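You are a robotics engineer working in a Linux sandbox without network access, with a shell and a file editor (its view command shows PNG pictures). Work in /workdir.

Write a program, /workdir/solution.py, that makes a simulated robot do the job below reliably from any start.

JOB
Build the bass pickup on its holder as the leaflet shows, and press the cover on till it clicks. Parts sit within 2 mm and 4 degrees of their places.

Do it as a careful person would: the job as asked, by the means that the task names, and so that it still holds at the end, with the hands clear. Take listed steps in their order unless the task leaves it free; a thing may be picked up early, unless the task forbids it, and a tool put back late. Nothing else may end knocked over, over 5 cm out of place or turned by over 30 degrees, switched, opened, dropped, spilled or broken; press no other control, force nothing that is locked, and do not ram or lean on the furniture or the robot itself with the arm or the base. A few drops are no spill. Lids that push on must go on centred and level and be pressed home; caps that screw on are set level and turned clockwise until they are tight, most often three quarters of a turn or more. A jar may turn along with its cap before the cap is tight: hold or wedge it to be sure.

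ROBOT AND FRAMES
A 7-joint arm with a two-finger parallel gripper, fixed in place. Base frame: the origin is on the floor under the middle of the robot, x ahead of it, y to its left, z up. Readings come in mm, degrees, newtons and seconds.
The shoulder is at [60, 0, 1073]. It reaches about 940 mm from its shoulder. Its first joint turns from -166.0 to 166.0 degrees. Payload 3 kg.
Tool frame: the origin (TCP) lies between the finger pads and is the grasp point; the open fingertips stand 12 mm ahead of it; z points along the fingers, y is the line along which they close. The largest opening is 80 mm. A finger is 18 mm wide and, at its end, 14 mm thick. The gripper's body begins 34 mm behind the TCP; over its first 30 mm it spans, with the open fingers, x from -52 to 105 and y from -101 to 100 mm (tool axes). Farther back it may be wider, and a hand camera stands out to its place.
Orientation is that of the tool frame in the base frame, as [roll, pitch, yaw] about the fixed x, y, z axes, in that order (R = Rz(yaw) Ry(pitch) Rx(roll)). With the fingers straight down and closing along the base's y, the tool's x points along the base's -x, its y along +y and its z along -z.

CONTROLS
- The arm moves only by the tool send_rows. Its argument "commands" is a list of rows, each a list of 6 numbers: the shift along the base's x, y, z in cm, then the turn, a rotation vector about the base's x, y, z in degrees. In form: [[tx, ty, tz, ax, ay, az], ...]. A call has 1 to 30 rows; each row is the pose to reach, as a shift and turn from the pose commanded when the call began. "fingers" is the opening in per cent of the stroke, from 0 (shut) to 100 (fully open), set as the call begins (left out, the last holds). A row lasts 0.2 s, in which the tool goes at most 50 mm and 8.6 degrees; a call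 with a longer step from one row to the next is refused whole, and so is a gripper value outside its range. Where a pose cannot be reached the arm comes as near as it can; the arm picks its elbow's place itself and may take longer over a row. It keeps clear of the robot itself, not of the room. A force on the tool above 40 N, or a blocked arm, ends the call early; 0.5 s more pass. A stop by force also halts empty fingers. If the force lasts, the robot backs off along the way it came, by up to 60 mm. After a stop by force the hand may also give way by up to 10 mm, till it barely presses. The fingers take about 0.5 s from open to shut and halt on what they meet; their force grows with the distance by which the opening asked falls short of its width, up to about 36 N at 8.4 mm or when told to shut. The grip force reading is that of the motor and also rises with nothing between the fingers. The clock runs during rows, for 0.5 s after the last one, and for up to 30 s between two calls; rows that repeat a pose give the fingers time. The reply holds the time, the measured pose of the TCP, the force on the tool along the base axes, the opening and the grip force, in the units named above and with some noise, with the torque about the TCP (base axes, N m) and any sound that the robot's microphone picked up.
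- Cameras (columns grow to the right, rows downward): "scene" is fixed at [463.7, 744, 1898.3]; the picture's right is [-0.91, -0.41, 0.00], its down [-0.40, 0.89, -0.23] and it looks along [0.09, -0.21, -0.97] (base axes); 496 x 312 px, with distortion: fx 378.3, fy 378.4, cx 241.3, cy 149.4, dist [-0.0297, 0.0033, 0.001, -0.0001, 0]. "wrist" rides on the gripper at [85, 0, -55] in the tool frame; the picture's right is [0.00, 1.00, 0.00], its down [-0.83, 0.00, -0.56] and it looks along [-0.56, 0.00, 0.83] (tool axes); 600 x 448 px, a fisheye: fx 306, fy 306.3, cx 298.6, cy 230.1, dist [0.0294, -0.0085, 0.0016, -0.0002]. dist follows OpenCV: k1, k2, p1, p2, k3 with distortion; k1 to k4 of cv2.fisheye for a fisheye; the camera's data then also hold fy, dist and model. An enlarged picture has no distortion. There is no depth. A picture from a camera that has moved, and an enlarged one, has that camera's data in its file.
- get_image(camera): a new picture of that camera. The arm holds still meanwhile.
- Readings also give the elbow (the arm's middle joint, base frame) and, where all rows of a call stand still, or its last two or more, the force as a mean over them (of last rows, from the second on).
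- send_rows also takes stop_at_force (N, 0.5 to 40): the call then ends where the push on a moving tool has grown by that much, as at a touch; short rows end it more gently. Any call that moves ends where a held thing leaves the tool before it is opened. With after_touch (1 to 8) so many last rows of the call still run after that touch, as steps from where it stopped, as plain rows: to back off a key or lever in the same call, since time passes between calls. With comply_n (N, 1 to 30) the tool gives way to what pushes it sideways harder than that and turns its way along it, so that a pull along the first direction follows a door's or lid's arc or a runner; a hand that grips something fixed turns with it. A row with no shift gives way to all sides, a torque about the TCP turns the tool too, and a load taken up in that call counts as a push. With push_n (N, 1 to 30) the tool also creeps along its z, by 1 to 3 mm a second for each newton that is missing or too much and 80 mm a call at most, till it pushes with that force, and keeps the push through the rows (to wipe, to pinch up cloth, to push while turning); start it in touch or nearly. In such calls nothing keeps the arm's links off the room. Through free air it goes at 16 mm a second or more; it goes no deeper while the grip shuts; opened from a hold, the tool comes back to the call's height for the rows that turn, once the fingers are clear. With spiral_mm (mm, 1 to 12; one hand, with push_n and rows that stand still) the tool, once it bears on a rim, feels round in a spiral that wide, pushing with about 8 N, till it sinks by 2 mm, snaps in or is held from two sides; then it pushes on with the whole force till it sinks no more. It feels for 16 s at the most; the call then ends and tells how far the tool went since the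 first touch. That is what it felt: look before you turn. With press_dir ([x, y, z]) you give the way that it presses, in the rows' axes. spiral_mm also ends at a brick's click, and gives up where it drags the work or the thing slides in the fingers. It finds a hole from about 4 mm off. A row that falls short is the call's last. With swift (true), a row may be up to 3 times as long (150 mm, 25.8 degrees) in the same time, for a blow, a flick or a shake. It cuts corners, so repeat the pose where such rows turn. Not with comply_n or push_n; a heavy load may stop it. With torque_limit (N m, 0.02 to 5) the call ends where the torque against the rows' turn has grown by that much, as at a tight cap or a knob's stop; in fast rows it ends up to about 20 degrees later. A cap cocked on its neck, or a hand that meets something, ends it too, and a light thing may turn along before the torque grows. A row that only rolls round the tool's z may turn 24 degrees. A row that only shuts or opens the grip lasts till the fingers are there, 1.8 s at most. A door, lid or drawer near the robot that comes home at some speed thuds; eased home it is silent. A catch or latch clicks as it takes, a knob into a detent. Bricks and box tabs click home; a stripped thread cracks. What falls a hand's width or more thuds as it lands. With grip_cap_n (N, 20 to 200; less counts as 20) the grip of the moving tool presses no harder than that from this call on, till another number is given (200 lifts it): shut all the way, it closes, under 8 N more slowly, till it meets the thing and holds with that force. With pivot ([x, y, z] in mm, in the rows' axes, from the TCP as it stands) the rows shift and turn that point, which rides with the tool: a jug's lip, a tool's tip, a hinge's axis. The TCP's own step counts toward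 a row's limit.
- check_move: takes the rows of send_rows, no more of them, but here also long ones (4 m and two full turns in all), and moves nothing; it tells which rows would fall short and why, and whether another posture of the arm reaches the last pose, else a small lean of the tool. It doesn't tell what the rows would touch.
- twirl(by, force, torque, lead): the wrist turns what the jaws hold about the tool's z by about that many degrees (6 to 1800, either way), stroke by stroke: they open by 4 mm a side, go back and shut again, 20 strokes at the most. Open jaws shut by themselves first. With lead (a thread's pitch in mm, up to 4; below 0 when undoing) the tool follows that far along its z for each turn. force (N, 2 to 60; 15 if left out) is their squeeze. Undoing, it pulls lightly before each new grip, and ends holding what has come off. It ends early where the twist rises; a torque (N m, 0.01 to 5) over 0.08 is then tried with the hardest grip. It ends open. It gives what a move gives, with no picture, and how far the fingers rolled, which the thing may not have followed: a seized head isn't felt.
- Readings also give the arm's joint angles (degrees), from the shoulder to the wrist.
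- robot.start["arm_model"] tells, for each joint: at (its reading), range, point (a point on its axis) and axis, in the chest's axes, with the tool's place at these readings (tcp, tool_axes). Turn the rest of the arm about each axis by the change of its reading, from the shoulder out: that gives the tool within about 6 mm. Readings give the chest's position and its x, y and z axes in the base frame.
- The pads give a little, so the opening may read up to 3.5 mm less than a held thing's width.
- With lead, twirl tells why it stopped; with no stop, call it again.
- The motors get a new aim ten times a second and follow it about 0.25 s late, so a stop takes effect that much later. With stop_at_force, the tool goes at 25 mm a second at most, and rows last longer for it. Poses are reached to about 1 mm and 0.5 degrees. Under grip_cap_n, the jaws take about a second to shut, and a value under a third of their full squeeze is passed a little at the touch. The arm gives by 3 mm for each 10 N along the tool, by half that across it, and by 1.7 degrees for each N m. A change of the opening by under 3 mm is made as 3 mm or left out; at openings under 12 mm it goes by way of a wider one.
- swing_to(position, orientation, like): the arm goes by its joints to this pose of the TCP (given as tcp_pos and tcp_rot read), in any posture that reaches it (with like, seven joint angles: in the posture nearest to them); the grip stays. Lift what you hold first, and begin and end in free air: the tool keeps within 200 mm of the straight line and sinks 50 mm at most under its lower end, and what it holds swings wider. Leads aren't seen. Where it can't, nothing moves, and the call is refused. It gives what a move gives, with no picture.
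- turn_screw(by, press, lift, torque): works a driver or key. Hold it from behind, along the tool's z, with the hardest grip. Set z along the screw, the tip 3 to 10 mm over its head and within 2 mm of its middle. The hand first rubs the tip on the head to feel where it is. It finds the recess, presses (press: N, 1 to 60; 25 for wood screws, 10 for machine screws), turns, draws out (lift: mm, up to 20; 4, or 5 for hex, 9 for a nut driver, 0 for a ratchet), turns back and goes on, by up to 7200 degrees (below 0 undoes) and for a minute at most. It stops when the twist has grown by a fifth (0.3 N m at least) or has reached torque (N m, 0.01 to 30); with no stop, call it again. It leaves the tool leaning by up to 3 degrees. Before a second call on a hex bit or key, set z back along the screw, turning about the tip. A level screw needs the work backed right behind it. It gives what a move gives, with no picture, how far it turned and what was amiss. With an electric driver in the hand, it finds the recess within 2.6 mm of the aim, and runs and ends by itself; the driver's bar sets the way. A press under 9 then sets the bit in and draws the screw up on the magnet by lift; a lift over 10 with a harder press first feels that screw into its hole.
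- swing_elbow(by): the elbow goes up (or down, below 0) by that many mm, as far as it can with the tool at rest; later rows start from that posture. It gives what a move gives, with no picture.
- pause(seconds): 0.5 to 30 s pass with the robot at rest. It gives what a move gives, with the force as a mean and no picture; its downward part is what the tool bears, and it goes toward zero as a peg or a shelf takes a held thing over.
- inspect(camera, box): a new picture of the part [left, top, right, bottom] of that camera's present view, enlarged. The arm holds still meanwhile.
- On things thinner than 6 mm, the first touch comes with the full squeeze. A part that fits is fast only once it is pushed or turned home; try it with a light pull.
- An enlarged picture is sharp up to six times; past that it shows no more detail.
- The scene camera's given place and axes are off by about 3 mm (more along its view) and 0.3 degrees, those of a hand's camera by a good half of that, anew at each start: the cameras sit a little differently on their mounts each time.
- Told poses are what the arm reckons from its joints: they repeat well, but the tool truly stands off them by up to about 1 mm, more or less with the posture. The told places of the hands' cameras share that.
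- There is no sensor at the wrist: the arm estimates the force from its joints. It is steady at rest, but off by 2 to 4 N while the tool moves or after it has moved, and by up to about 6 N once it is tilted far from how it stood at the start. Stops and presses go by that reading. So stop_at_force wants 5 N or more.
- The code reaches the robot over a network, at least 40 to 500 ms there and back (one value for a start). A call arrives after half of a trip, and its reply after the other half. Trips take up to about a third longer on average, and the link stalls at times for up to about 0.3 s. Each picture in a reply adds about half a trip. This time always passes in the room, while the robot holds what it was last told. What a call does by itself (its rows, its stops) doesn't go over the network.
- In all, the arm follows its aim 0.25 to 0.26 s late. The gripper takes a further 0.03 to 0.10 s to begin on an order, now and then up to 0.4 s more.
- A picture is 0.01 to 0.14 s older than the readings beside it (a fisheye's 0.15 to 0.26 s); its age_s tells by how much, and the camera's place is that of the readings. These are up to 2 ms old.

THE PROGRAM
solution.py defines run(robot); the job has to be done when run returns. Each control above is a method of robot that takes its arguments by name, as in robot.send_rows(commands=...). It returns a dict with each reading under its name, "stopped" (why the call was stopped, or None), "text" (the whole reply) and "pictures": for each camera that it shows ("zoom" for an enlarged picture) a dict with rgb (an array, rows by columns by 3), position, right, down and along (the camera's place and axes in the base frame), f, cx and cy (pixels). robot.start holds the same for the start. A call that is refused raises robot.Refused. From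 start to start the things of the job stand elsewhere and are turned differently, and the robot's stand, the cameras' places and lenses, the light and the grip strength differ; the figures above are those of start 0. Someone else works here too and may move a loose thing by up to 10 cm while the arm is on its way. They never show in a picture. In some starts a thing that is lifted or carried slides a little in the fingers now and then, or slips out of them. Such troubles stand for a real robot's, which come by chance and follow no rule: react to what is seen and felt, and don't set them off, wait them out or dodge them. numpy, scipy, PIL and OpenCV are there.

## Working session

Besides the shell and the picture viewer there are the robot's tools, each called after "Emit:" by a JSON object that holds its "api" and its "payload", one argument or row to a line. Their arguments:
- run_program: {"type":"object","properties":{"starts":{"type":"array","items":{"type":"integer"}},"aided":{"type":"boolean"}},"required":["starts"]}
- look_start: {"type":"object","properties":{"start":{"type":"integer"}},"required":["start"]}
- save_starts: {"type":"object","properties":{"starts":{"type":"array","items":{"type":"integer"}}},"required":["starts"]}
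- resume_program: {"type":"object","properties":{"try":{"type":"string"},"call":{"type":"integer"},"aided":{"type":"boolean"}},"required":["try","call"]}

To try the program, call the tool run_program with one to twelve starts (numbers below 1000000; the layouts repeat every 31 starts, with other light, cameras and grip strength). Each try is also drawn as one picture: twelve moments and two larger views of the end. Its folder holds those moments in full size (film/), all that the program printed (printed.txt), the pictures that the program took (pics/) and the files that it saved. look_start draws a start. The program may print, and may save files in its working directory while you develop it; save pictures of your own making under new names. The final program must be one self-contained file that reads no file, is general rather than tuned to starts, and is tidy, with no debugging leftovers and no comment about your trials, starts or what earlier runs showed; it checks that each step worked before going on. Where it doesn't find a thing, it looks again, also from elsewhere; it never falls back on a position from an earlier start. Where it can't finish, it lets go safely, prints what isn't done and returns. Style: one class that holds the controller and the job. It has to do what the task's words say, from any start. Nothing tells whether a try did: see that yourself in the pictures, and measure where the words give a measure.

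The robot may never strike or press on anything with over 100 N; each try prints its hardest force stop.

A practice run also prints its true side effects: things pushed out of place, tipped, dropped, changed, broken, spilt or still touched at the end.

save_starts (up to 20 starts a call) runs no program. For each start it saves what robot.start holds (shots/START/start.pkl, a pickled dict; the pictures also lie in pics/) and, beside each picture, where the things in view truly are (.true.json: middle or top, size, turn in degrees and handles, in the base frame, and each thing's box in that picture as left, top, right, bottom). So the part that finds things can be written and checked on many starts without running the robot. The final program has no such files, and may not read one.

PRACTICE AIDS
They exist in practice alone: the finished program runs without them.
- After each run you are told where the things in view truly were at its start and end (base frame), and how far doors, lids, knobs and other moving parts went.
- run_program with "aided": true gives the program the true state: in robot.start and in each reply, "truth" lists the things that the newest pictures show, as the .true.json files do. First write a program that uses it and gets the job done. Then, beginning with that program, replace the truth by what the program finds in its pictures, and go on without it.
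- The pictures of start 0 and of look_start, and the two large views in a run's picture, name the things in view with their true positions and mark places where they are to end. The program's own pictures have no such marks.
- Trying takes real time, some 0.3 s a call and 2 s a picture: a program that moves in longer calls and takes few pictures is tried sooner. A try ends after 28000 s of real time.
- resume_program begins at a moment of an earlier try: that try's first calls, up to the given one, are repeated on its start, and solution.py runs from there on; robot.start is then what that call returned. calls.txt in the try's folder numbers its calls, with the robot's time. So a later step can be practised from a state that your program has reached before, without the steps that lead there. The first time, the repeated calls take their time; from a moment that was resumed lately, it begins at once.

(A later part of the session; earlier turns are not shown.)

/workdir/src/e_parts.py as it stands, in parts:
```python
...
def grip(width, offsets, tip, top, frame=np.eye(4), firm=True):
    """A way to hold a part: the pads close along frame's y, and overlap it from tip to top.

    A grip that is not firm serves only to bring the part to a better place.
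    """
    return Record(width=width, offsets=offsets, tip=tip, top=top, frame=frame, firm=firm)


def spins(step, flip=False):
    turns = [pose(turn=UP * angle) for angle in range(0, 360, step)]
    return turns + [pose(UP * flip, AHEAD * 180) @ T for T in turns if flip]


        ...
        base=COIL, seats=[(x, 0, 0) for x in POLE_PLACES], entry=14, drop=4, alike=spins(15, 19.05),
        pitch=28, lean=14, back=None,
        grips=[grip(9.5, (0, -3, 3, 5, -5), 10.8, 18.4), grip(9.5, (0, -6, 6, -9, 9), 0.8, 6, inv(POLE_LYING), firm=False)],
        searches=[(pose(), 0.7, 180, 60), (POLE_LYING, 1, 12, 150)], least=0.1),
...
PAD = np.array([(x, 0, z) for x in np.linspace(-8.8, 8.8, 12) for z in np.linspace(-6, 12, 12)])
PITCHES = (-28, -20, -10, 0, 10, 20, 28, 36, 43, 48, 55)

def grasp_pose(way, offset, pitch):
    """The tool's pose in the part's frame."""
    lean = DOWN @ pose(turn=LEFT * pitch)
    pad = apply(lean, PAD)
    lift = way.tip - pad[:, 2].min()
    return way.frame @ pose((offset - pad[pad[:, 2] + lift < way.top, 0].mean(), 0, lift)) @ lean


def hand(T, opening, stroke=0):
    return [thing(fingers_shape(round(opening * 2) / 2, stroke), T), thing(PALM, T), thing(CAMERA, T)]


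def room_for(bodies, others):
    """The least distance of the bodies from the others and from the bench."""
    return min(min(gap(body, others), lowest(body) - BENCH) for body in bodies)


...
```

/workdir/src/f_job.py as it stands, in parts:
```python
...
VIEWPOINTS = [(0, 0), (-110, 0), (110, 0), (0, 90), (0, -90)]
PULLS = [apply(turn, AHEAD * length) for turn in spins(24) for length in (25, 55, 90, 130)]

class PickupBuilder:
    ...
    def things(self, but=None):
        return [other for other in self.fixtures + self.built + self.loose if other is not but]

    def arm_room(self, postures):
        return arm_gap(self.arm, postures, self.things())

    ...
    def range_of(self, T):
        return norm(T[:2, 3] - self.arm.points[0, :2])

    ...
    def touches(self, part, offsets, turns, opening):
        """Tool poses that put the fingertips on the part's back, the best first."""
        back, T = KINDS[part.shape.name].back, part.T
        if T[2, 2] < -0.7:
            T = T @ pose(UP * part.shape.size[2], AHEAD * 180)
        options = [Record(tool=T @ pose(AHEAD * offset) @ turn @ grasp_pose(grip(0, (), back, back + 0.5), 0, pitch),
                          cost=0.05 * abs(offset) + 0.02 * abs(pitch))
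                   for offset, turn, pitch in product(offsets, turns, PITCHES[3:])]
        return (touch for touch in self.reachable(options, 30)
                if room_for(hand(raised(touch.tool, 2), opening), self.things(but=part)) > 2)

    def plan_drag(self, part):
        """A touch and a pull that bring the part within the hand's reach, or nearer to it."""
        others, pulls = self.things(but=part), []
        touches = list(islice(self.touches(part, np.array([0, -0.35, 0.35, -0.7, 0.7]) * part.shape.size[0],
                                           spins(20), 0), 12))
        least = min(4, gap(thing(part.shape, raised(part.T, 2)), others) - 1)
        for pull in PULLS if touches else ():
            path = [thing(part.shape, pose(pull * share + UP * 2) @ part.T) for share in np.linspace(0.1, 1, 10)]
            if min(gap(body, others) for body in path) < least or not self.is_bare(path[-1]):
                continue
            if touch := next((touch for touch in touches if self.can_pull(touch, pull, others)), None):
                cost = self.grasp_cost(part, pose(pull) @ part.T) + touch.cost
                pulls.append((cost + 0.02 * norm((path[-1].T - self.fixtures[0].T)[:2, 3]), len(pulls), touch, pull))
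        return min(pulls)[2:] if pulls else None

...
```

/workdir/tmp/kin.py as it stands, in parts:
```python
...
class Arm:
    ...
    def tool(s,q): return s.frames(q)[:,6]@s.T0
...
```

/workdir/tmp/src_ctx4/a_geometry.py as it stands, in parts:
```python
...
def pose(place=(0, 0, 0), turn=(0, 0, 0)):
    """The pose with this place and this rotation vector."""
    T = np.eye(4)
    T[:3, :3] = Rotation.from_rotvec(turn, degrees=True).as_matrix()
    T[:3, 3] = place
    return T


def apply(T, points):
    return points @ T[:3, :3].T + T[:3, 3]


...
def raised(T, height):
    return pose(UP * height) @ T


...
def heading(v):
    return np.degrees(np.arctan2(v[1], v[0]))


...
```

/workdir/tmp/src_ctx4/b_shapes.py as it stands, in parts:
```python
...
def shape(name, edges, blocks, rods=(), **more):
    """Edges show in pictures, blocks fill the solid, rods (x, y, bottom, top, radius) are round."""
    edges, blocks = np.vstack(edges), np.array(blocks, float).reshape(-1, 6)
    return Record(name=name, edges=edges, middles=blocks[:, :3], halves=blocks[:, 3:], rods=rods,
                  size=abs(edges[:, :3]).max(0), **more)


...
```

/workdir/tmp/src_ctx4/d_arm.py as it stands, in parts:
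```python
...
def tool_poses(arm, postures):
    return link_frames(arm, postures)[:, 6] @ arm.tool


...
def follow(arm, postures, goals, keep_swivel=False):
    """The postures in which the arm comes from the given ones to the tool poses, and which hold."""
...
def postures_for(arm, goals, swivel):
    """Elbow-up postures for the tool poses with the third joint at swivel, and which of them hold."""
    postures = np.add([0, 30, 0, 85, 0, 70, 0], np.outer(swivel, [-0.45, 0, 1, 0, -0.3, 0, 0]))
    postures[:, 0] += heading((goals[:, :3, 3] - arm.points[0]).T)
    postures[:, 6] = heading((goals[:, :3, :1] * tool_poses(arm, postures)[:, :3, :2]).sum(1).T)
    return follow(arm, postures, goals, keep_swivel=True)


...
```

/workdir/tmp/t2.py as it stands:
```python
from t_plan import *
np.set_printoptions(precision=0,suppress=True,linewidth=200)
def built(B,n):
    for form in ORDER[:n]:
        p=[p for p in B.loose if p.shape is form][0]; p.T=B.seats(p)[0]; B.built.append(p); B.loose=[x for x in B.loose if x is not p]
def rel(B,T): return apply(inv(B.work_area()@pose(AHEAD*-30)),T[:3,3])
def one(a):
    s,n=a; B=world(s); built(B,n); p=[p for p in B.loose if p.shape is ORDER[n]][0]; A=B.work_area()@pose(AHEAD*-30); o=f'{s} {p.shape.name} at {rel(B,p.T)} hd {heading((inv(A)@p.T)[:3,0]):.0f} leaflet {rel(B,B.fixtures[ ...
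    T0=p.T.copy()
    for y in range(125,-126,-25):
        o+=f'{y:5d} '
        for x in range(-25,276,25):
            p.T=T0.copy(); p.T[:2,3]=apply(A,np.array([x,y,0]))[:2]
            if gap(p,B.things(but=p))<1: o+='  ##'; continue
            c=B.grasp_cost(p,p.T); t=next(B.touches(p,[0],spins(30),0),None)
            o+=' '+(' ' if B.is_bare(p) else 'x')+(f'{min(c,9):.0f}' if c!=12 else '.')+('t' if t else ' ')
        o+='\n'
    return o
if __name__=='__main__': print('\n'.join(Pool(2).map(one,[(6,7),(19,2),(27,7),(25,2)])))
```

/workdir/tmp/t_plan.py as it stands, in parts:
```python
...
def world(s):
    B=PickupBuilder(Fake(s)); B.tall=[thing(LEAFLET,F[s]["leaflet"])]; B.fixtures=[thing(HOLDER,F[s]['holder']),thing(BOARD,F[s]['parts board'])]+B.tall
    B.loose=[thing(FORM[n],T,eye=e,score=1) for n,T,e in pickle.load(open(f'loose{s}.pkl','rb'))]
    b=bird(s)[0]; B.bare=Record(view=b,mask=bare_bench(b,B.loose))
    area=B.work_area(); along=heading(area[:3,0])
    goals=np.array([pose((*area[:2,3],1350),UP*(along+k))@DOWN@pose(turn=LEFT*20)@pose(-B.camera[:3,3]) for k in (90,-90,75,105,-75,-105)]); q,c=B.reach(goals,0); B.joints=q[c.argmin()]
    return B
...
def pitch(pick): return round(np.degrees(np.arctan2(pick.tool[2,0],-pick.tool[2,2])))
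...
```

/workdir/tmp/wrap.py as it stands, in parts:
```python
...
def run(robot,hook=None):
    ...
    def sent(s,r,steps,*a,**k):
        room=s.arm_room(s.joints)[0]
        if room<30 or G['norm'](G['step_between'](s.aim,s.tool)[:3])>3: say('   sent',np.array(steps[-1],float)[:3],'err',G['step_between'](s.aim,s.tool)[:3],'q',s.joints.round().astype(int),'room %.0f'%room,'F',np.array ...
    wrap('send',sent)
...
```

```bash
cd /workdir && python - <<'E'
p='src/e_parts.py'; s=open(p).read()
s=s.replace("PITCHES = (-28, -20, -10, 0, 10, 20, 28, 36, 43, 48, 55)","PITCHES = (0, 10, 20, 28, 36, 43, 48, 55, -10, -20, -27, -32)").replace("pitch=28, lean=14","pitch=28, lean=12").replace("(0, -6, 6, -9, 9), 0.8, 6","(0, -6, 6), 0.8, 6")
open(p,'w').write(s)
p='src/f_job.py'; s=open(p).read()
s=s.replace("PITCHES[3:]","PITCHES[:8]")
open(p,'w').write(s)
E
cd tmp && time python t2.py; python m1.py 6 19 27 25
```

```text
6 cover at [184.  80.   0.] hd 138 leaflet [  -7. -157.    0.] shoulder [-357. -610.  173.]
  125  x.t x.t x.t x.t x.t x.t x.t x.  x.  x.  x.  x.  x. 
  100  x3t x.t  .t  .t  .t  .t  .t  .t  .   .   .   .   . 
   75   ##  ##  ##  ##  .t  .t  .t  .t  .t  .   .   .   . 
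   50   ##  ##  ##  ##  ##  .t  .t  .t  .t  .   .   .  x. 
   25   ##  ##  ##  ##  ##  ##  .t  .t  .t  .t  .   .  x. 
    0   ##  ##  ##  ##  ##  ##  6t  .t  .t  .t  .t  .   . 
  -25   ##  ##  ##  ##  ##  ##  2t  5t  .t  .t  .t  .   . 
  -50   ##  ##  ##  ##  ##  ##  1t  2t  6t  .t  .t  .t  . 
  -75   ##  ##  ##  ##  ##  1t  1t  1t  2t  5t  .t  .t  . 
 -100   1t x1t x1t  1t  1t  1t  1t  1t  1t  2t  4t  .t  . 
 -125   ##  ##  ##  ##  ##  ##  ##  ##  ##  3t  3t  6t  .t

19 coil at [200.  58.   0.] hd 87 leaflet [ -17. -155.   -0.] shoulder [-355. -612.  173.]
  125  x3t x3t x3t x4t x5t x.t x.t x.  x.  x.  x.  x.  x. 
  100  x3t  ## x3t  4t  5t  .t  .t  .t  .   .   .   .   . 
   75   ##  ##  ##  ##  ##  6t  .t  .t  .   .   .   .   . 
   50   ##  ##  ##  ##  ##  ##  ##  .t  .t  .   .   .   . 
   25   ##  ##  ##  ##  ##  ##  ##  .t  9t  .t  .   .   . 
    0   ##  ##  ##  ##  ##  ##  ##  ##  ##  .t  .   .   . 
  -25   ##  ##  ##  ##  ##  ##  ##  ##  ##  5t  .   .   . 
  -50   ##  ##  ##  ##  ##  ##  ##  ##  ##  4t  8t  .   . 
  -75   ##  ##  ##  ##  ##  ##  ##  ##  ##  5t  6t  .t  . 
 -100  x1t  ## x1t  1t  1t  ##  ##  ##  3t  .t  5t  .t  . 
 -125   ##  ##  ##  ##  ##  ##  ##  ##  ##  ## x4t x.t x. 

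27 cover at [252.  83.   0.] hd 145 leaflet [ -12. -158.    0.] shoulder [-459. -512.  173.]
  125  x1t x1t x.t x.t x.t x.t x.t x.t x.t x.  x.  x.  x. 
  100   1t  1t  1t  2t  .t  .t  .t  .t  .t  .t  .   .   . 
   75   ##  ## x1t  1t  2t  .t  .t  .t  .t  .t  .t  .   . 
   50   ##  ##  ##  ##  ##  2t  3t  .t  .t  .t  .t  .   . 
   25   ##  ##  ##  ##  ##  ##  2t  2t  .t  .t  .t  .t  . 
    0   ##  ##  ##  ##  ##  ##  2t  2t  3t  5t  .t  .t  . 
  -25   ##  ##  ##  ##  ##  ##  1t  2t  2t  3t  9t  .t  . 
  -50   ##  ##  ##  ##  ##  ##  1t  2t  2t  3t  4t  .t  .t
  -75  x1t  ##  ##  ##  1t  1t  1t  1t  2t  2t  3t  6t  .t
 -100   1t  1t x1t  1t  1t  1t  1t  1t  2t  2t  3t  4t  .t
 -125   ##  ##  ##  ##  ##  ##  ##  ##  ##  3t  3t  3t  7 

25 coil at [230.   6.   0.] hd 161 leaflet [  -8. -163.    0.] shoulder [-401. -617.  173.]
  125  x.t x.t x.t x.t x.t x.t x.t x.  x.  x.  x.  x.  x. 
  100   3t  .t  .t x.t x.t x.t x.t  .t  .   .   .   .   . 
   75   ##  ##  3t  .t  .t  .t  .t  .t  .   .   .   .   . 
   50   ##  ##  ##  ##  .t  .t  .t  .t  .   .   .   .   . 
   25   ##  ##  ##  ##  ##  ##  4t  .t  .t  .   .   .   . 
    0   ##  ##  ##  ##  ##  ##  3t  4t  6t  .t  .   .   . 
  -25   ##  ##  ##  ##  ##  ##  2t  2t  3t  6t  .   .   . 
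  -50   ##  ##  ##  ##  ##  ##  2t  2t  ##  ##  ##  ##  . 
  -75   ##  ##  ##  ##  1t  2t  2t  ##  ##  ##  ##  ##  ##
 -100   2t  2t  2t  2t  ##  ##  ##  ##  ##  ##  ##  ##  ##
 -125   .t  .t  .t  .t  .t  .t  ##  ##  ##  ##  ##  .   . 

real	1m8.118s
user	2m11.560s
sys	0m0.457s
```

View /workdir/tmp/a.png

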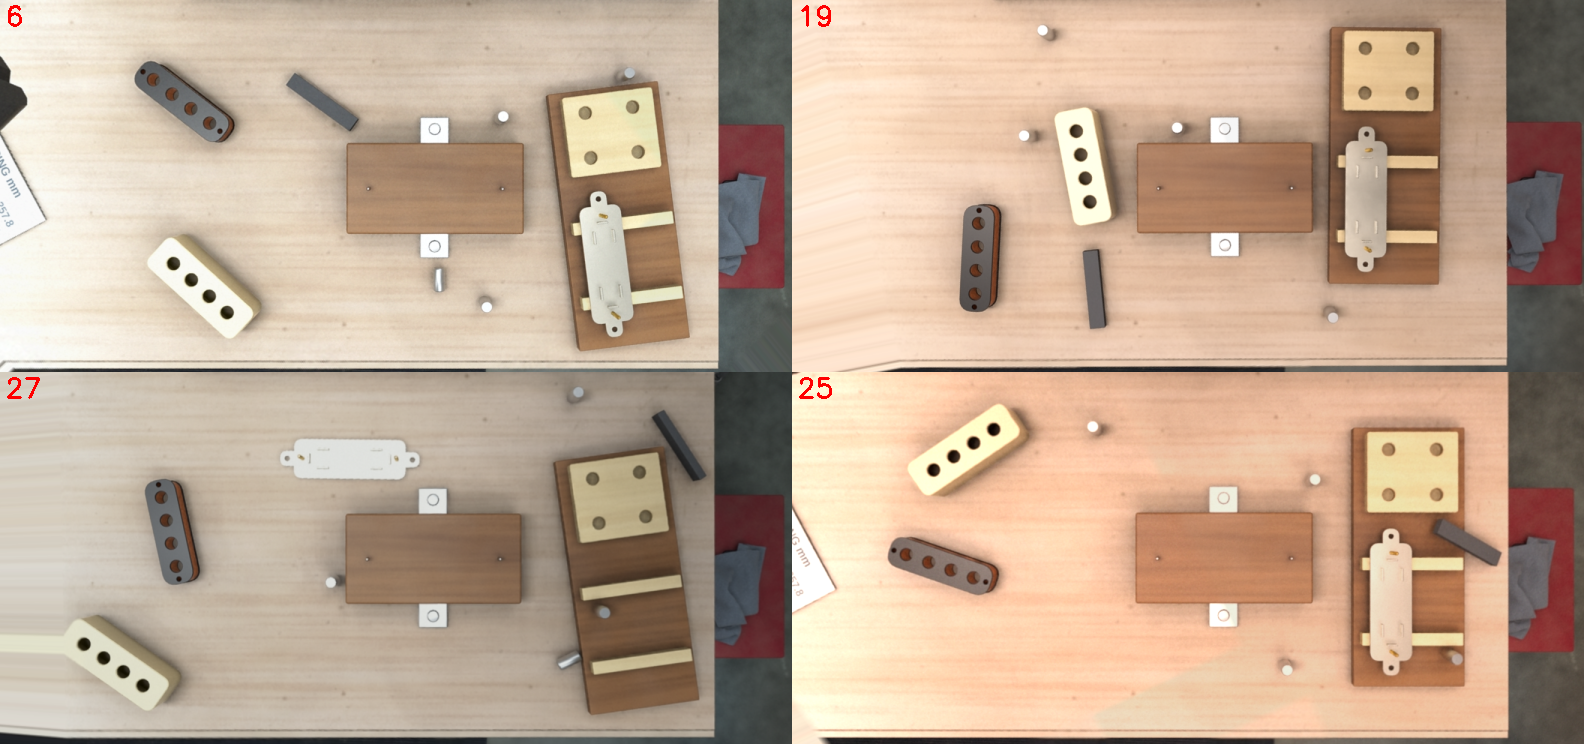

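```bash
cd /workdir && python - <<'E'
p='src/f_job.py'; s=open(p).read()
s=s.replace("for length in (25, 55, 90, 130)]","for length in (25, 55, 90, 130, 170)]")
s=s.replace("pulls.append((cost + 0.02 * norm((path[-1].T - self.fixtures[0].T)[:2, 3]), len(pulls), touch, pull))","pulls.append((cost + 0.02 * self.range_of(path[-1].T), len(pulls), touch, pull))")
open(p,'w').write(s)
E
cd tmp && cat > t4.py <<'E'
from t2 import *
B=world(27); built(B,7); p=B.loose[0]; print(p.shape.name,rel(B,p.T),B.range_of(p.T))
L=list(B.touches(p,np.array([0,-.35,.35,-.7,.7])*p.shape.size[0],spins(20),0)); print(len(L))
for t in L[:12]: print(rel(B,t.tool),pitch(t),heading(t.tool[:3,0]),t.posture,t.cost,B.arm_room(t.posture))
print(B.plan_drag(p))
E
python t4.py; time python t_plan.py 6 19 27 25 11 12 14 0 4 29
```

```text
cover [252.  83.   0.] 927.8012410155577
0
None
6 |coi drag130 p20 c1.8 n1 |cov drag130 p48 c5.5 n1 |cov p10 c4.6 n31 32s
19 |mag move w64 lean0 p36 c7.2 n31 |coi drag25 p43 c6.4 n2 |coi drag25 p43 c4.7 n1 |coi drag25 p43 c7.5 n1 |coi drag25 p48 c3.5 n1 39s
27 |mag move w64 lean0 p20 c0.7 n11 |coi drag90 p36 c2.2 n2 |pol move w9.5 lean90 p28 c0.9 n21 |pol move w9.5 lean11 p-27 c3.8 n22 |cov NONE 51s
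25 |mag move w12.5 lean0 p20 c1.4 n11 |coi drag130 p43 c10.1 n3 24s
11 |cov drag170 p43 c3.0 n3 24s
12 |cov drag130 p36 c3.3 n2 24s
14 |cov drag130 p36 c2.7 n3 22s
0 |coi drag90 p0 c1.6 n3 24s
4 |coi p28 c6.3 n32 21s
29 |cov drag170 p20 c1.8 n2 23s
real	2m36.175s
user	4m46.622s
sys	0m1.393s
```

```bash
cd /workdir/tmp && cat > t4.py <<'E'
from t2 import *
import sys
s,n=int(sys.argv[1]),int(sys.argv[2])
B=world(s); built(B,n); p=[p for p in B.loose if p.shape is ORDER[n]][0]; print(p.shape.name,rel(B,p.T),B.range_of(p.T))
back=KINDS[p.shape.name].back
out=heading(p.T[:3,3]-B.arm.points[0])
for pit in (28,36,43,48,55,62,70):
  for dh in (-40,-20,0,20,40):
    tool=pose(p.T[:3,3],UP*(out+dh))@grasp_pose(grip(0,(),back,back+.5),0,pit)
    G=np.repeat(tool[None],len(SWIVELS),0)
    q,ok=postures_for(B.arm,raised(G,30),SWIVELS); q2,ok2=follow(B.arm,q,G)
    err=norm(tool_poses(B.arm,q)[:,:3,3]-raised(G,30)[:,:3,3],axis=1)
    room=np.minimum(B.arm_room(q),B.arm_room(q2)); k=np.argmax(room-100*(err>1))
    if err[k]<1: print(pit,dh,q[k],'ok',ok[k],ok2[k],'room %.0f'%room[k],'hand %.1f'%room_for(hand(raised(tool,2),0),B.things(but=p)))
E
python t4.py 27 7; python t4.py 19 2
```

```text
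cover [252.  83.   0.] 927.8012410155577
48 -20 [  48.   75.  -20.   32.   -5.   30. -146.] ok False False room -46 hand 12.0
48 0 [  49.   72.  -20.   40.   29.   23. -192.] ok True False room -42 hand 12.0
48 20 [  32.   75.   20.   32.    5.   30. -214.] ok False False room -59 hand 12.0
55 -20 [  66.   94.  -87.   39.   79.   31. -166.] ok False False room -41 hand 12.0
55 0 [  67.   93.  -87.   43.  114.   34. -209.] ok False False room -38 hand 12.0
55 20 [ 54.  75. -40.  39.  89.  34. 118.] ok False False room -46 hand 12.0
62 -20 [  68.   96.  -87.   43.   79.   22. -166.] ok False False room -45 hand 11.3
62 0 [  69.   95.  -87.   44.  123.   27. -217.] ok False False room -32 hand 11.3
62 20 [ 65.  88. -78.  46. 136.  43. 111.] ok False False room -39 hand 11.3
70 -40 [ 56.  80. -40.  32. -35.  35. -94.] ok False False room -51 hand 1.7
70 -20 [  31.   69.   20.   44. -108.   24.  -83.] ok True True room -48 hand 1.7
70 0 [ 58.  82. -40.  33. 100.   4. 120.] ok False False room -45 hand 1.7
70 20 [ 68.  89. -78.  50. 150.  42. 100.] ok True True room -28 hand 1.7
70 40 [24. 80. 40. 32. 35. 35. 94.] ok False False room -62 hand 1.7
coil [200.  58.   0.] 870.0218342133356
28 -40 [  60.   69.  -20.   34.   -1.   58. -133.] ok False False room -51 hand 12.0
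28 -20 [  71.   66.  -40.   50.   31.   46. -167.] ok True True room -38 hand 12.0
28 0 [  39.   60.   20.   54.  -23.   41. -171.] ok True True room -32 hand 12.0
28 20 [  39.   61.   20.   51.   -8.   43. -201.] ok False False room -35 hand 12.0
28 40 [ 53.  70. -20.  31.  42.  62. 125.] ok False False room -45 hand 12.0
36 -40 [  79.   72.  -55.   52.   31.   46. -141.] ok True True room -42 hand 12.0
36 -20 [  39.   57.   20.   61.  -47.   36. -133.] ok True True room -25 hand 12.0
36 0 [  50.   54.    0.   66.    0.   24. -180.] ok True True room -30 hand 12.0
36 20 [  49.   55.    0.   63.   24.   31. -218.] ok False False room -32 hand 12.0
36 40 [  19.   78.   68.   50.  -47.   50. -214.] ok False False room -39 hand 12.0
43 -40 [  89.   90.  -87.   56.   68.   49. -150.] ok True True room -24 hand 12.0
43 -20 [  92.   90.  -87.   64.   91.   44. -184.] ok True True room -12 hand 12.0
43 0 [  91.   89.  -87.   67.  111.   50. -215.] ok False False room -18 hand 12.0
43 20 [ 50.  53.   0.  68.  38.  22. 130.] ok False False room -26 hand 12.0
43 40 [  12.   84.   78.   57.  -57.   45. -212.] ok False False room -29 hand 12.0
48 -40 [  91.   91.  -87.   60.   67.   43. -148.] ok True False room -11 hand 6.8
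48 -20 [  94.   92.  -87.   67.   95.   39. -185.] ok True False room -3 hand 6.9
48 0 [  93.   91.  -87.   70.  117.   46. -219.] ok False False room -8 hand 12.0
48 20 [ 51.  52.   0.  69.  51.  18. 117.] ok False False room -26 hand 12.0
48 40 [ 47.  56.   0.  61.  55.  39. 100.] ok True True room -29 hand 12.0
55 -40 [  94.   94.  -87.   64.   64.   36. -145.] ok False False room -23 hand -1.2
55 -20 [  95.   88.  -78.   69.   90.   25. -188.] ok True True room -3 hand -1.6
55 0 [ 94.  85. -78.  71. 120.  35. 131.] ok False False room -2 hand 4.8
55 20 [ 91.  90. -87.  73. 139.  58. 111.] ok False False room -22 hand 7.5
55 40 [47. 55.  0. 64. 68. 37. 88.] ok True True room -26 hand 7.5
62 -40 [ 43.  56.  20.  65. -96.  47. -76.] ok True True room -26 hand -3.7
62 -20 [ 49.  53.   0.  68. -95.  16. -75.] ok True True room -26 hand -9.8
62 0 [ 95.  87. -78.  71. 133.  30. 121.] ok False False room 4 hand -3.6
62 20 [ 92.  83. -78.  75. 142.  52. 100.] ok True True room -16 hand 0.0
62 40 [46. 54.  0. 65. 81. 39. 77.] ok True True room -25 hand 0.3
70 -40 [  44.   56.   20.   68. -108.   50.  -67.] ok True True room -29 hand -7.9
70 -20 [  50.   52.    0.   69. -117.   21.  -54.] ok True True room -24 hand -10.8
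70 0 [ 96.  88. -78.  71. 150.  26. 108.] ok False False room -0 hand -7.9
70 20 [ 93.  85. -78.  78. 155.  52.  92.] ok True False room -11 hand -7.9
70 40 [ 8. 79. 68. 73.  4. 14. 99.] ok True True room -31 hand -8.0
```

```bash
cd /workdir/tmp && cat > t5.py <<'E'
from t2 import *
import sys
def go(a):
    s,n=a
    B=world(s); built(B,n); p=[p for p in B.loose if p.shape is ORDER[n]][0]; o=f'{s} {p.shape.name} {rel(B,p.T)} {B.range_of(p.T):.0f}\n'
    back=KINDS[p.shape.name].back; out=heading(p.T[:3,3]-B.arm.points[0]); rng=np.random.default_rng(0); N=30000
    X=np.c_[rng.uniform(-.8,.8,N)*p.shape.size[0],rng.uniform(-7,7,N),rng.uniform(-180,180,N),rng.uniform(-30,70,N),rng.uniform(-20,20,N),rng.uniform(-120,120,N)]
    G=np.array([pose(apply(p.T,np.array([x,y,back])),UP*(out+h))@DOWN@pose(turn=LEFT*pi)@pose(turn=AHEAD*ro)@pose((8.8*np.sign(pi),0,-12)) for x,y,h,pi,ro,sw in X])
    q,ok=postures_for(B.arm,raised(G,10),X[:,5]); room=np.where(ok,B.arm_room(q),-99)
    for name,m in (('any',room>-90),('roll<4',(room>-90)&(abs(X[:,4])<4)),('pitch<56,roll<4',(room>-90)&(abs(X[:,4])<4)&(X[:,3]<56))):
        o+=f' {name} n={(m&(room>3)).sum()}\n'
        for k in np.argsort(-np.where(m,room,-99))[:4]: o+=f'   {X[k]} {q[k]} room {room[k]:.0f} hand {room_for(hand(raised(G[k],5),0),B.things(but=p)):.0f}\n'
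    return o
print('\n'.join(Pool(2).map(go,[(27,7),(19,2),(25,2),(6,7)])))
E
time python t5.py
```

```text
27 cover [252.  83.   0.] 928
 any n=0
   [ 27.   2.  28.  65.  -5. -78.] [ 71.  89. -78.  53. 146.  45. 100.] room -0 hand 10
   [ 15.   1.  24.  69. -10. -74.] [ 70.  89. -74.  49. 146.  31. 100.] room -7 hand 5
   [ 31.   1.  47.  55. -19. -77.] [ 68.  87. -77.  49. 132.  47.  99.] room -13 hand 12
   [ 27.  -4.  30.  69. -10. -70.] [ 69.  86. -70.  49. 146.  36.  93.] room -14 hand 4
 roll<4 n=0
   [ 25.   2.  19.  66.   1. -62.] [ 67.  81. -62.  51. 134.  37.  98.] room -20 hand 10
   [ 30.   7. -32.  55.   3. -51.] [  67.   77.  -51.   49.   14.   23. -131.] room -25 hand 12
   [ 24.  -2. -30.  62.   1. -70.] [  69.   89.  -70.   44.   34.   22. -133.] room -28 hand 12
   [ -6.  -4.  -9.  61.  -1. -32.] [  54.   78.  -32.   42.   25.    5. -170.] room -38 hand 12
 pitch<56,roll<4 n=0
   [ 30.   7. -32.  55.   3. -51.] [  67.   77.  -51.   49.   14.   23. -131.] room -25 hand 12
   [ 20.   6. -10.  47.  -3. -55.] [  64.   80.  -55.   44.   52.   28. -177.] room -39 hand 12
   [  1.   2.  -1.  50.  -3. -15.] [  48.   71.  -15.   46.   13.   14. -180.] room -42 hand 12
   [-3.  6. -3. 52. -3. 10.] [  34.   69.   10.   46.  -39.   15. -149.] room -44 hand 12

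19 coil [200.  58.   0.] 870
 any n=3
   [-17.   5. -37.  47.  14. -82.] [  97.   90.  -82.   73.  100.   35. -183.] room 14 hand 5
   [-32.   2.  23.  66. -16. -69.] [ 96.  78. -69.  81. 150.  34.  84.] room 8 hand -14
   [-27.  -3. -41.  54.  14. -80.] [  98.   92.  -80.   74.   95.   24. -177.] room 5 hand -1
   [ -8.  -6.  -7.  54. -13. -81.] [  95.   93.  -81.   68.   93.   26. -193.] room 2 hand 2
 roll<4 n=0
   [-33.   4.  27.  54.   2.  -7.] [53. 49. -7. 76. 83. 29. 84.] room 2 hand 2
   [-25.   7. -42.  52.   1.  14.] [ 45.  52.  14.  71. -79.  41. -82.] room 2 hand -4
   [-13.  -6. -17.  50.  -4. -73.] [  93.   85.  -73.   69.   83.   26. -188.] room -3 hand 7
   [-34.   2. -20.  34.  -1.  10.] [  43.   51.   10.   72.  -36.   30. -136.] room -4 hand 12
 pitch<56,roll<4 n=0
   [-33.   4.  27.  54.   2.  -7.] [53. 49. -7. 76. 83. 29. 84.] room 2 hand 2
   [-25.   7. -42.  52.   1.  14.] [ 45.  52.  14.  71. -79.  41. -82.] room 2 hand -4
   [-13.  -6. -17.  50.  -4. -73.] [  93.   85.  -73.   69.   83.   26. -188.] room -3 hand 7
   [-34.   2. -20.  34.  -1.  10.] [  43.   51.   10.   72.  -36.   30. -136.] room -4 hand 12

25 coil [230.   6.   0.] 887
 any n=3
   [ 34.  -4. -43.  47.  13. -75.] [  87.   86.  -75.   63.   70.   30. -156.] room 10 hand 2
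   [ 28.   7. -39.  47.   4. -75.] [  87.   85.  -75.   63.   60.   34. -151.] room 9 hand 12
   [ 28.  -0. -46.  45.  14. -71.] [  85.   83.  -71.   63.   64.   30. -152.] room 4 hand 2
   [ 11.   3. -33.  60.  14. -66.] [  85.   85.  -66.   64.   87.   11. -185.] room -3 hand -5
 roll<4 n=0
   [ 11.   4. -40.  47.   2. -82.] [  83.   90.  -82.   57.   62.   40. -146.] room -8 hand 12
   [ 19.   6. -47.  48.   2. -87.] [  83.   93.  -87.   54.   61.   47. -136.] room -8 hand 12
   [ 18.   5. -45.  42.   4. -85.] [  82.   90.  -85.   54.   66.   48. -144.] room -9 hand 12
   [ 19.   1. -16.  40.   4. -73.] [  82.   82.  -73.   60.   84.   40. -191.] room -12 hand 12
 pitch<56,roll<4 n=0
   [ 11.   4. -40.  47.   2. -82.] [  83.   90.  -82.   57.   62.   40. -146.] room -8 hand 12
   [ 19.   6. -47.  48.   2. -87.] [  83.   93.  -87.   54.   61.   47. -136.] room -8 hand 12
   [ 18.   5. -45.  42.   4. -85.] [  82.   90.  -85.   54.   66.   48. -144.] room -9 hand 12
   [ 19.   1. -16.  40.   4. -73.] [  82.   82.  -73.   60.   84.   40. -191.] room -12 hand 12

6 cover [184.  80.   0.] 877
 any n=11
   [ 15.   1.  24.  69. -10. -74.] [ 95.  84. -74.  73. 152.  40.  91.] room 14 hand 5
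   [ 19.   5. -44.  50.   3. -87.] [  94.   93.  -87.   59.   64.   42. -141.] room 14 hand 12
   [ 27.   2.  28.  65.  -5. -78.] [ 94.  85. -78.  73. 149.  52.  94.] room 12 hand 8
   [-18.   5. -37.  47.  14. -82.] [  94.   90.  -82.   67.   97.   35. -180.] room 12 hand 12
 roll<4 n=3
   [ 19.   5. -44.  50.   3. -87.] [  94.   93.  -87.   59.   64.   42. -141.] room 14 hand 12
   [ 12.   4. -40.  47.   2. -82.] [  93.   89.  -82.   59.   62.   40. -147.] room 6 hand 12
   [ 20.   6. -47.  48.   2. -87.] [  92.   92.  -87.   54.   60.   47. -136.] room 6 hand 12
   [ 32.   1. -38.  54.   0. 109.] [ -87.  -83.  109.   62.   41.   29. -137.] room 0 hand 12
 pitch<56,roll<4 n=3
   [ 19.   5. -44.  50.   3. -87.] [  94.   93.  -87.   59.   64.   42. -141.] room 14 hand 12
   [ 12.   4. -40.  47.   2. -82.] [  93.   89.  -82.   59.   62.   40. -147.] room 6 hand 12
   [ 20.   6. -47.  48.   2. -87.] [  92.   92.  -87.   54.   60.   47. -136.] room 6 hand 12
   [ 32.   1. -38.  54.   0. 109.] [ -87.  -83.  109.   62.   41.   29. -137.] room 0 hand 12

real	0m12.411s
user	0m23.537s
sys	0m0.825s
```

```bash
cd /workdir && ls runs/018_start11 runs/018_start11/film; cat runs/018_start11/log.txt | tail -30
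```

```text
runs/018_start11:
calls.txt
film
film.png
log.pkl
log.txt
pics
printed.txt
program.py
solution.py

runs/018_start11/film:
00_0s.png
01_7s.png
02_27s.png
03_39s.png
04_48s.png
05_59s.png
06_66s.png
07_78s.png
08_88s.png
09_94s.png
10_111s.png
11_116s.png
7   swing [648.7 405.8 1308.8 h0.0 t160.0] [  38   26    0   52  -12   86 -143] off [-2.  3.] room [50. 50.]
11 fixtures ['[514.7 511.5 899.9 h-179.9 t0.0]', '[349.8 497.2 900.0 h177.8 t0.0]', '[505.4 355.4 899.9 h179.9 t60.0]'] [ 86.5  -0.6 -56.8]
22   swing [561.4 452.0 1267.1 h105.1 t160.0] [ 65  23 -40  67  34  90 105] off [ 0. -0.] room [50. 50.]
27 survey v3 cove[759.1 542.5 900.0 h119.6 t0.1]0.58 pole[593.2 448.8 900.0 h-0.0 t0.0]0.63 pole[558.2 566.5 900.0 h-0.0 t0.0]0.62 pole[614.6 375.9 900.0 h0.0 t0.0]0.59 pole[442.7 388.5 900.0 h-0.0 t0.0]0.59 coil[680.6 435.7 900.0 h154.3 t0.0]0.54 magn[434.5 585.6 900.0 h112.2 t0.0]0.61 base[326.6 447.7 917.1 h135.6 t0.1]0.48
38   swing [701.2 520.8 1028.8 h20.0 t160.0] [  73   65  -68   58   57   66 -179] off [-1.  5.] room [35. 31.]
40  fit#0 rest cove v[7] 0.63 [758.7 543.1 898.8 h119.6 t0.0] d [-0.2  0.7 -1.2 -0.   0.  -0. ] 1s
40 !! drag cover [-127.2  -27.     0. ] p 44
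50   swing [748.9 556.4 966.9 h19.6 t136.0] [  75   85  -78   57   79   39 -181] off [-1.  5.] room [27. 25.]
51    sent [  0.   0. -22.] err [-0.6 -0.1 -0.1] q [  74   83  -72   57   74   35 -179] room 19 F [-0.1  0.   0. ]
51   stop [748.4 556.4 938.2] F [ 0.7 -0.8  0.5] w 3.8 row 6: the force on the tool changed by as much as was asked
53    sent [  0.   0. -12.] err [0. 0. 0.] q [  74   83  -71   57   73   34 -179] room 17 F [ 0.7 -0.8  0.5]
53   feel left 5.3 F [ 0.7 -0.8  0.5]
54    sent [ 0.  0. -2.] err [0.  0.  1.9] q [  74   83  -71   57   73   34 -179] room 17 F [ 1.  -0.9  2.9]
66   swing [390.6 410.2 1267.1 h75.1 t160.0] [ 122  -37  -55  112  -29   71 -182] off [-2.  1.] room [50. 50.]
71 survey v8 cove[685.8 529.3 900.0 h118.1 t0.0]0.55 pole[442.4 389.0 900.0 h0.0 t0.0]0.61 pole[557.7 567.1 900.0 h0.0 t0.0]0.58 pole[614.2 376.2 900.0 h-0.0 t0.0]0.57 pole[593.0 449.3 900.0 h0.0 t0.0]0.56 coil[680.3 436.2 900.0 h154.0 t0.0]0.54 magn[434.4 586.1 900.0 h111.8 t0.0]0.62 base[326.5 447.7 917.0 h135.7 t0.0]0.49
71 !! moved [-73.  -13.8   1.2  -0.   -0.   -1.5] cost 12
78   swing [638.8 489.1 1028.8 h40.0 t160.0] [  40   30    0   89    0   41 -180] off [ 1. -1.] room [50. 50.]
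79  fit#1 rest cove v[12] 0.59 [685.7 529.4 898.5 h118.0 t0.0] d [ 0.   0.1 -1.5 -0.   0.  -0. ] 1s
79 !! drag cover [-53.8 -11.4   0. ] p 28
90   swing [680.4 476.8 967.4 h23.5 t162.4] [  59   43  -28   81   22   44 -177] off [-3.  4.] room [50. 50.]
92   swing [687.7 530.1 966.6 h18.1 t152.0] [  77   61  -55   73   47   42 -176] off [-2.  4.] room [50. 47.]
94   stop [687.7 530.4 938.3] F [-1.  -0.4  0.5] w 3.4 row 6: the force on the tool changed by as much as was asked
96   feel left 5.7 F [-1.  -0.4  0.5]
111   swing [633.9 419.1 1267.1 h105.2 t160.0] [ 40  35 -20  44  31  98 105] off [-0.  0.] room [50. 50.]
116 survey v13 cove[662.9 524.4 900.0 h118.0 t0.1]0.58 pole[593.6 449.3 900.0 h0.0 t0.0]0.63 pole[558.7 567.0 900.0 h0.0 t0.0]0.60 pole[614.7 376.4 900.0 h0.0 t0.0]0.58 pole[443.2 389.3 900.0 h-0.0 t0.0]0.54 coil[680.9 435.8 900.0 h154.6 t0.0]0.52 magn[435.7 586.3 900.0 h110.5 t0.0]0.60 base[326.8 449.0 917.1 h135.5 t0.1]0.46
116 !! moved [-22.8  -4.9   1.5   0.1  -0.1  -0. ] cost 12
116 !! built 0 real 132s cpu 31s views 17
```

View /workdir/runs/018_start11/film/05_59s.png

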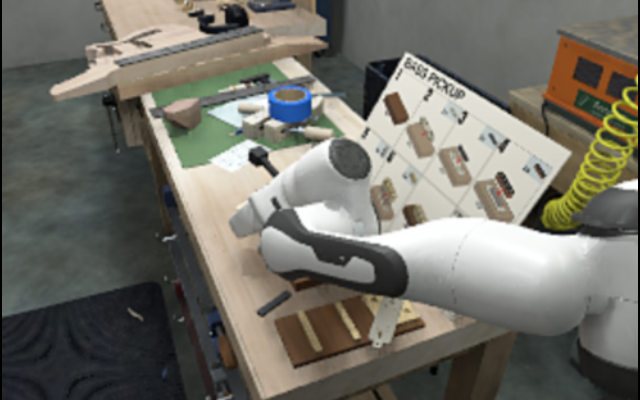

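```bash
cd /workdir/tmp && cat > t5.py <<'E'
from t2 import *
import sys
def go(a):
    s,n=a
    B=world(s); built(B,n); p=[p for p in B.loose if p.shape is ORDER[n]][0]; o=f'{s} {p.shape.name} {rel(B,p.T)} {B.range_of(p.T):.0f}\n'
    back=KINDS[p.shape.name].back; out=heading(p.T[:3,3]-B.arm.points[0]); rng=np.random.default_rng(0); N=40000
    X=np.c_[rng.uniform(-.8,.8,N)*p.shape.size[0],rng.choice([-47,47],N),rng.uniform(-90,90,N),rng.uniform(0,65,N),rng.uniform(-15,15,N),rng.uniform(-100,100,N)]
    X[:,4]=-abs(X[:,4])*np.sign(X[:,1])
    G=np.array([pose(apply(p.T,np.array([x,0,back])),UP*(out+h))@DOWN@pose(turn=AHEAD*ro)@pose(turn=LEFT*pi)@pose((8.8*np.sign(pi),y,-12)) for x,y,h,pi,ro,sw in X])
    q,ok=postures_for(B.arm,raised(G,10),X[:,5]); room=np.where(ok,B.arm_room(q),-99)
    for name,m in (('any',room>-90),('roll<4',(room>-90)&(abs(X[:,4])<4))):
        o+=f' {name} n={(m&(room>3)).sum()}\n'
        for k in np.argsort(-np.where(m,room,-99))[:5]: o+=f'   {X[k]} {q[k]} room {room[k]:.0f} hand {room_for(hand(raised(G[k],5),80),B.things(but=p)):.0f}\n'
    return o
print('\n'.join(Pool(2).map(go,[(27,7),(19,2),(25,2),(6,7)])))
E
time python t5.py
```

```text
27 cover [252.  83.   0.] 928
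 any n=17
   [ 37. -47.  38.  65.   2. -70.] [ 74.  80. -70.  63. 139.  61.  91.] room 20 hand 12
   [ 34. -47.  36.  62.   7. -80.] [ 74.  86. -80.  61. 144.  65. 103.] room 19 hand 12
   [ 12. -47.  30.  63.   3. -81.] [ 75.  89. -81.  60. 146.  57. 103.] room 17 hand 12
   [ 33.  47. -27.  49.  -3. -82.] [  74.   90.  -82.   52.   69.   36. -163.] room 15 hand 12
   [ 32.  47. -28.  48.  -1. -81.] [  73.   90.  -81.   51.   70.   37. -163.] room 14 hand 12
 roll<4 n=11
   [ 37. -47.  38.  65.   2. -70.] [ 74.  80. -70.  63. 139.  61.  91.] room 20 hand 12
   [ 12. -47.  30.  63.   3. -81.] [ 75.  89. -81.  60. 146.  57. 103.] room 17 hand 12
   [ 33.  47. -27.  49.  -3. -82.] [  74.   90.  -82.   52.   69.   36. -163.] room 15 hand 12
   [ 32.  47. -28.  48.  -1. -81.] [  73.   90.  -81.   51.   70.   37. -163.] room 14 hand 12
   [ 12. -47.  34.  64.   2. -79.] [ 73.  87. -79.  61. 147.  61.  98.] room 14 hand 12

19 coil [200.  58.   0.] 870
 any n=178
   [-16. -47.  25.  59.   2. -77.] [ 98.  81. -77.  84. 140.  58.  98.] room 21 hand -8
   [-26. -47. -16.  47.   4. -81.] [  97.   89.  -81.   69.   99.   36. -193.] room 20 hand 2
   [-31. -47.  24.  53.  12.  -5.] [54. 45. -5. 80. 83. 29. 96.] room 19 hand 4
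   [  4. -47.  23.  64.   2. -78.] [ 97.  85. -78.  80. 148.  54.  98.] room 19 hand -9
   [-27.  47. -43.  45. -11. -79.] [  96.   84.  -79.   74.   51.   42. -153.] room 18 hand 11
 roll<4 n=78
   [-16. -47.  25.  59.   2. -77.] [ 98.  81. -77.  84. 140.  58.  98.] room 21 hand -8
   [-26. -47. -16.  47.   4. -81.] [  97.   89.  -81.   69.   99.   36. -193.] room 20 hand 2
   [  4. -47.  23.  64.   2. -78.] [ 97.  85. -78.  80. 148.  54.  98.] room 19 hand -9
   [-33.  47. -44.  34.  -2.  -1.] [  50.   47.   -1.   75.  -38.   39. -111.] room 18 hand 12
   [-32.  47. -61.  45.  -2. -83.] [  98.   87.  -83.   72.   50.   51. -130.] room 15 hand 3

25 coil [230.   6.   0.] 887
 any n=34
   [ 32. -47.  20.  60.   2. -68.] [ 90.  76. -68.  76. 134.  43.  99.] room 26 hand 4
   [ 22. -47.  16.  59.   3. -67.] [ 89.  77. -67.  73. 131.  39. 105.] room 19 hand 3
   [ 13. -47.  14.  64.   6. -67.] [ 88.  77. -67.  72. 139.  38. 102.] room 14 hand -4
   [ 26. -47.  13.  65.   2. -61.] [ 88.  73. -61.  72. 139.  31.  94.] room 14 hand -1
   [ 21. -47.  24.  63.   6. -70.] [ 88.  77. -70.  77. 140.  53.  97.] room 13 hand -4
 roll<4 n=14
   [ 32. -47.  20.  60.   2. -68.] [ 90.  76. -68.  76. 134.  43.  99.] room 26 hand 4
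   [ 22. -47.  16.  59.   3. -67.] [ 89.  77. -67.  73. 131.  39. 105.] room 19 hand 3
   [ 26. -47.  13.  65.   2. -61.] [ 88.  73. -61.  72. 139.  31.  94.] room 14 hand -1
   [ 14. -47.  20.  61.   2. -76.] [ 90.  84. -76.  75. 141.  48. 104.] room 9 hand 2
   [ 13. -47.  15.  59.   0. -65.] [ 87.  76. -65.  71. 129.  36. 103.] room 8 hand 6

6 cover [184.  80.   0.] 877
 any n=142
   [ 15. -47.  20.  61.   2. -76.] [ 99.  82. -76.  76. 140.  49. 104.] room 22 hand 12
   [ 26.  47. -57.  51.  -5. -88.] [  95.   91.  -88.   59.   47.   54. -125.] room 22 hand 12
   [ 34. -47.  20.  60.   2. -68.] [ 97.  76. -68.  74. 132.  43. 101.] room 22 hand 9
   [  4. -47.  23.  64.   2. -78.] [ 99.  84. -78.  79. 147.  54.  99.] room 21 hand 12
   [ 26.  47. -51.  50.  -9. -88.] [  95.   91.  -88.   59.   49.   53. -136.] room 21 hand 12
 roll<4 n=52
   [ 15. -47.  20.  61.   2. -76.] [ 99.  82. -76.  76. 140.  49. 104.] room 22 hand 12
   [ 34. -47.  20.  60.   2. -68.] [ 97.  76. -68.  74. 132.  43. 101.] room 22 hand 9
   [  4. -47.  23.  64.   2. -78.] [ 99.  84. -78.  79. 147.  54.  99.] room 21 hand 12
   [ 12. -47.  30.  63.   3. -81.] [ 97.  86. -81.  80. 148.  64.  98.] room 20 hand 12
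   [-17. -47.  25.  59.   2. -77.] [ 96.  82. -77.  78. 138.  57. 100.] room 20 hand 12

real	0m19.845s
user	0m36.744s
sys	0m1.489s
```

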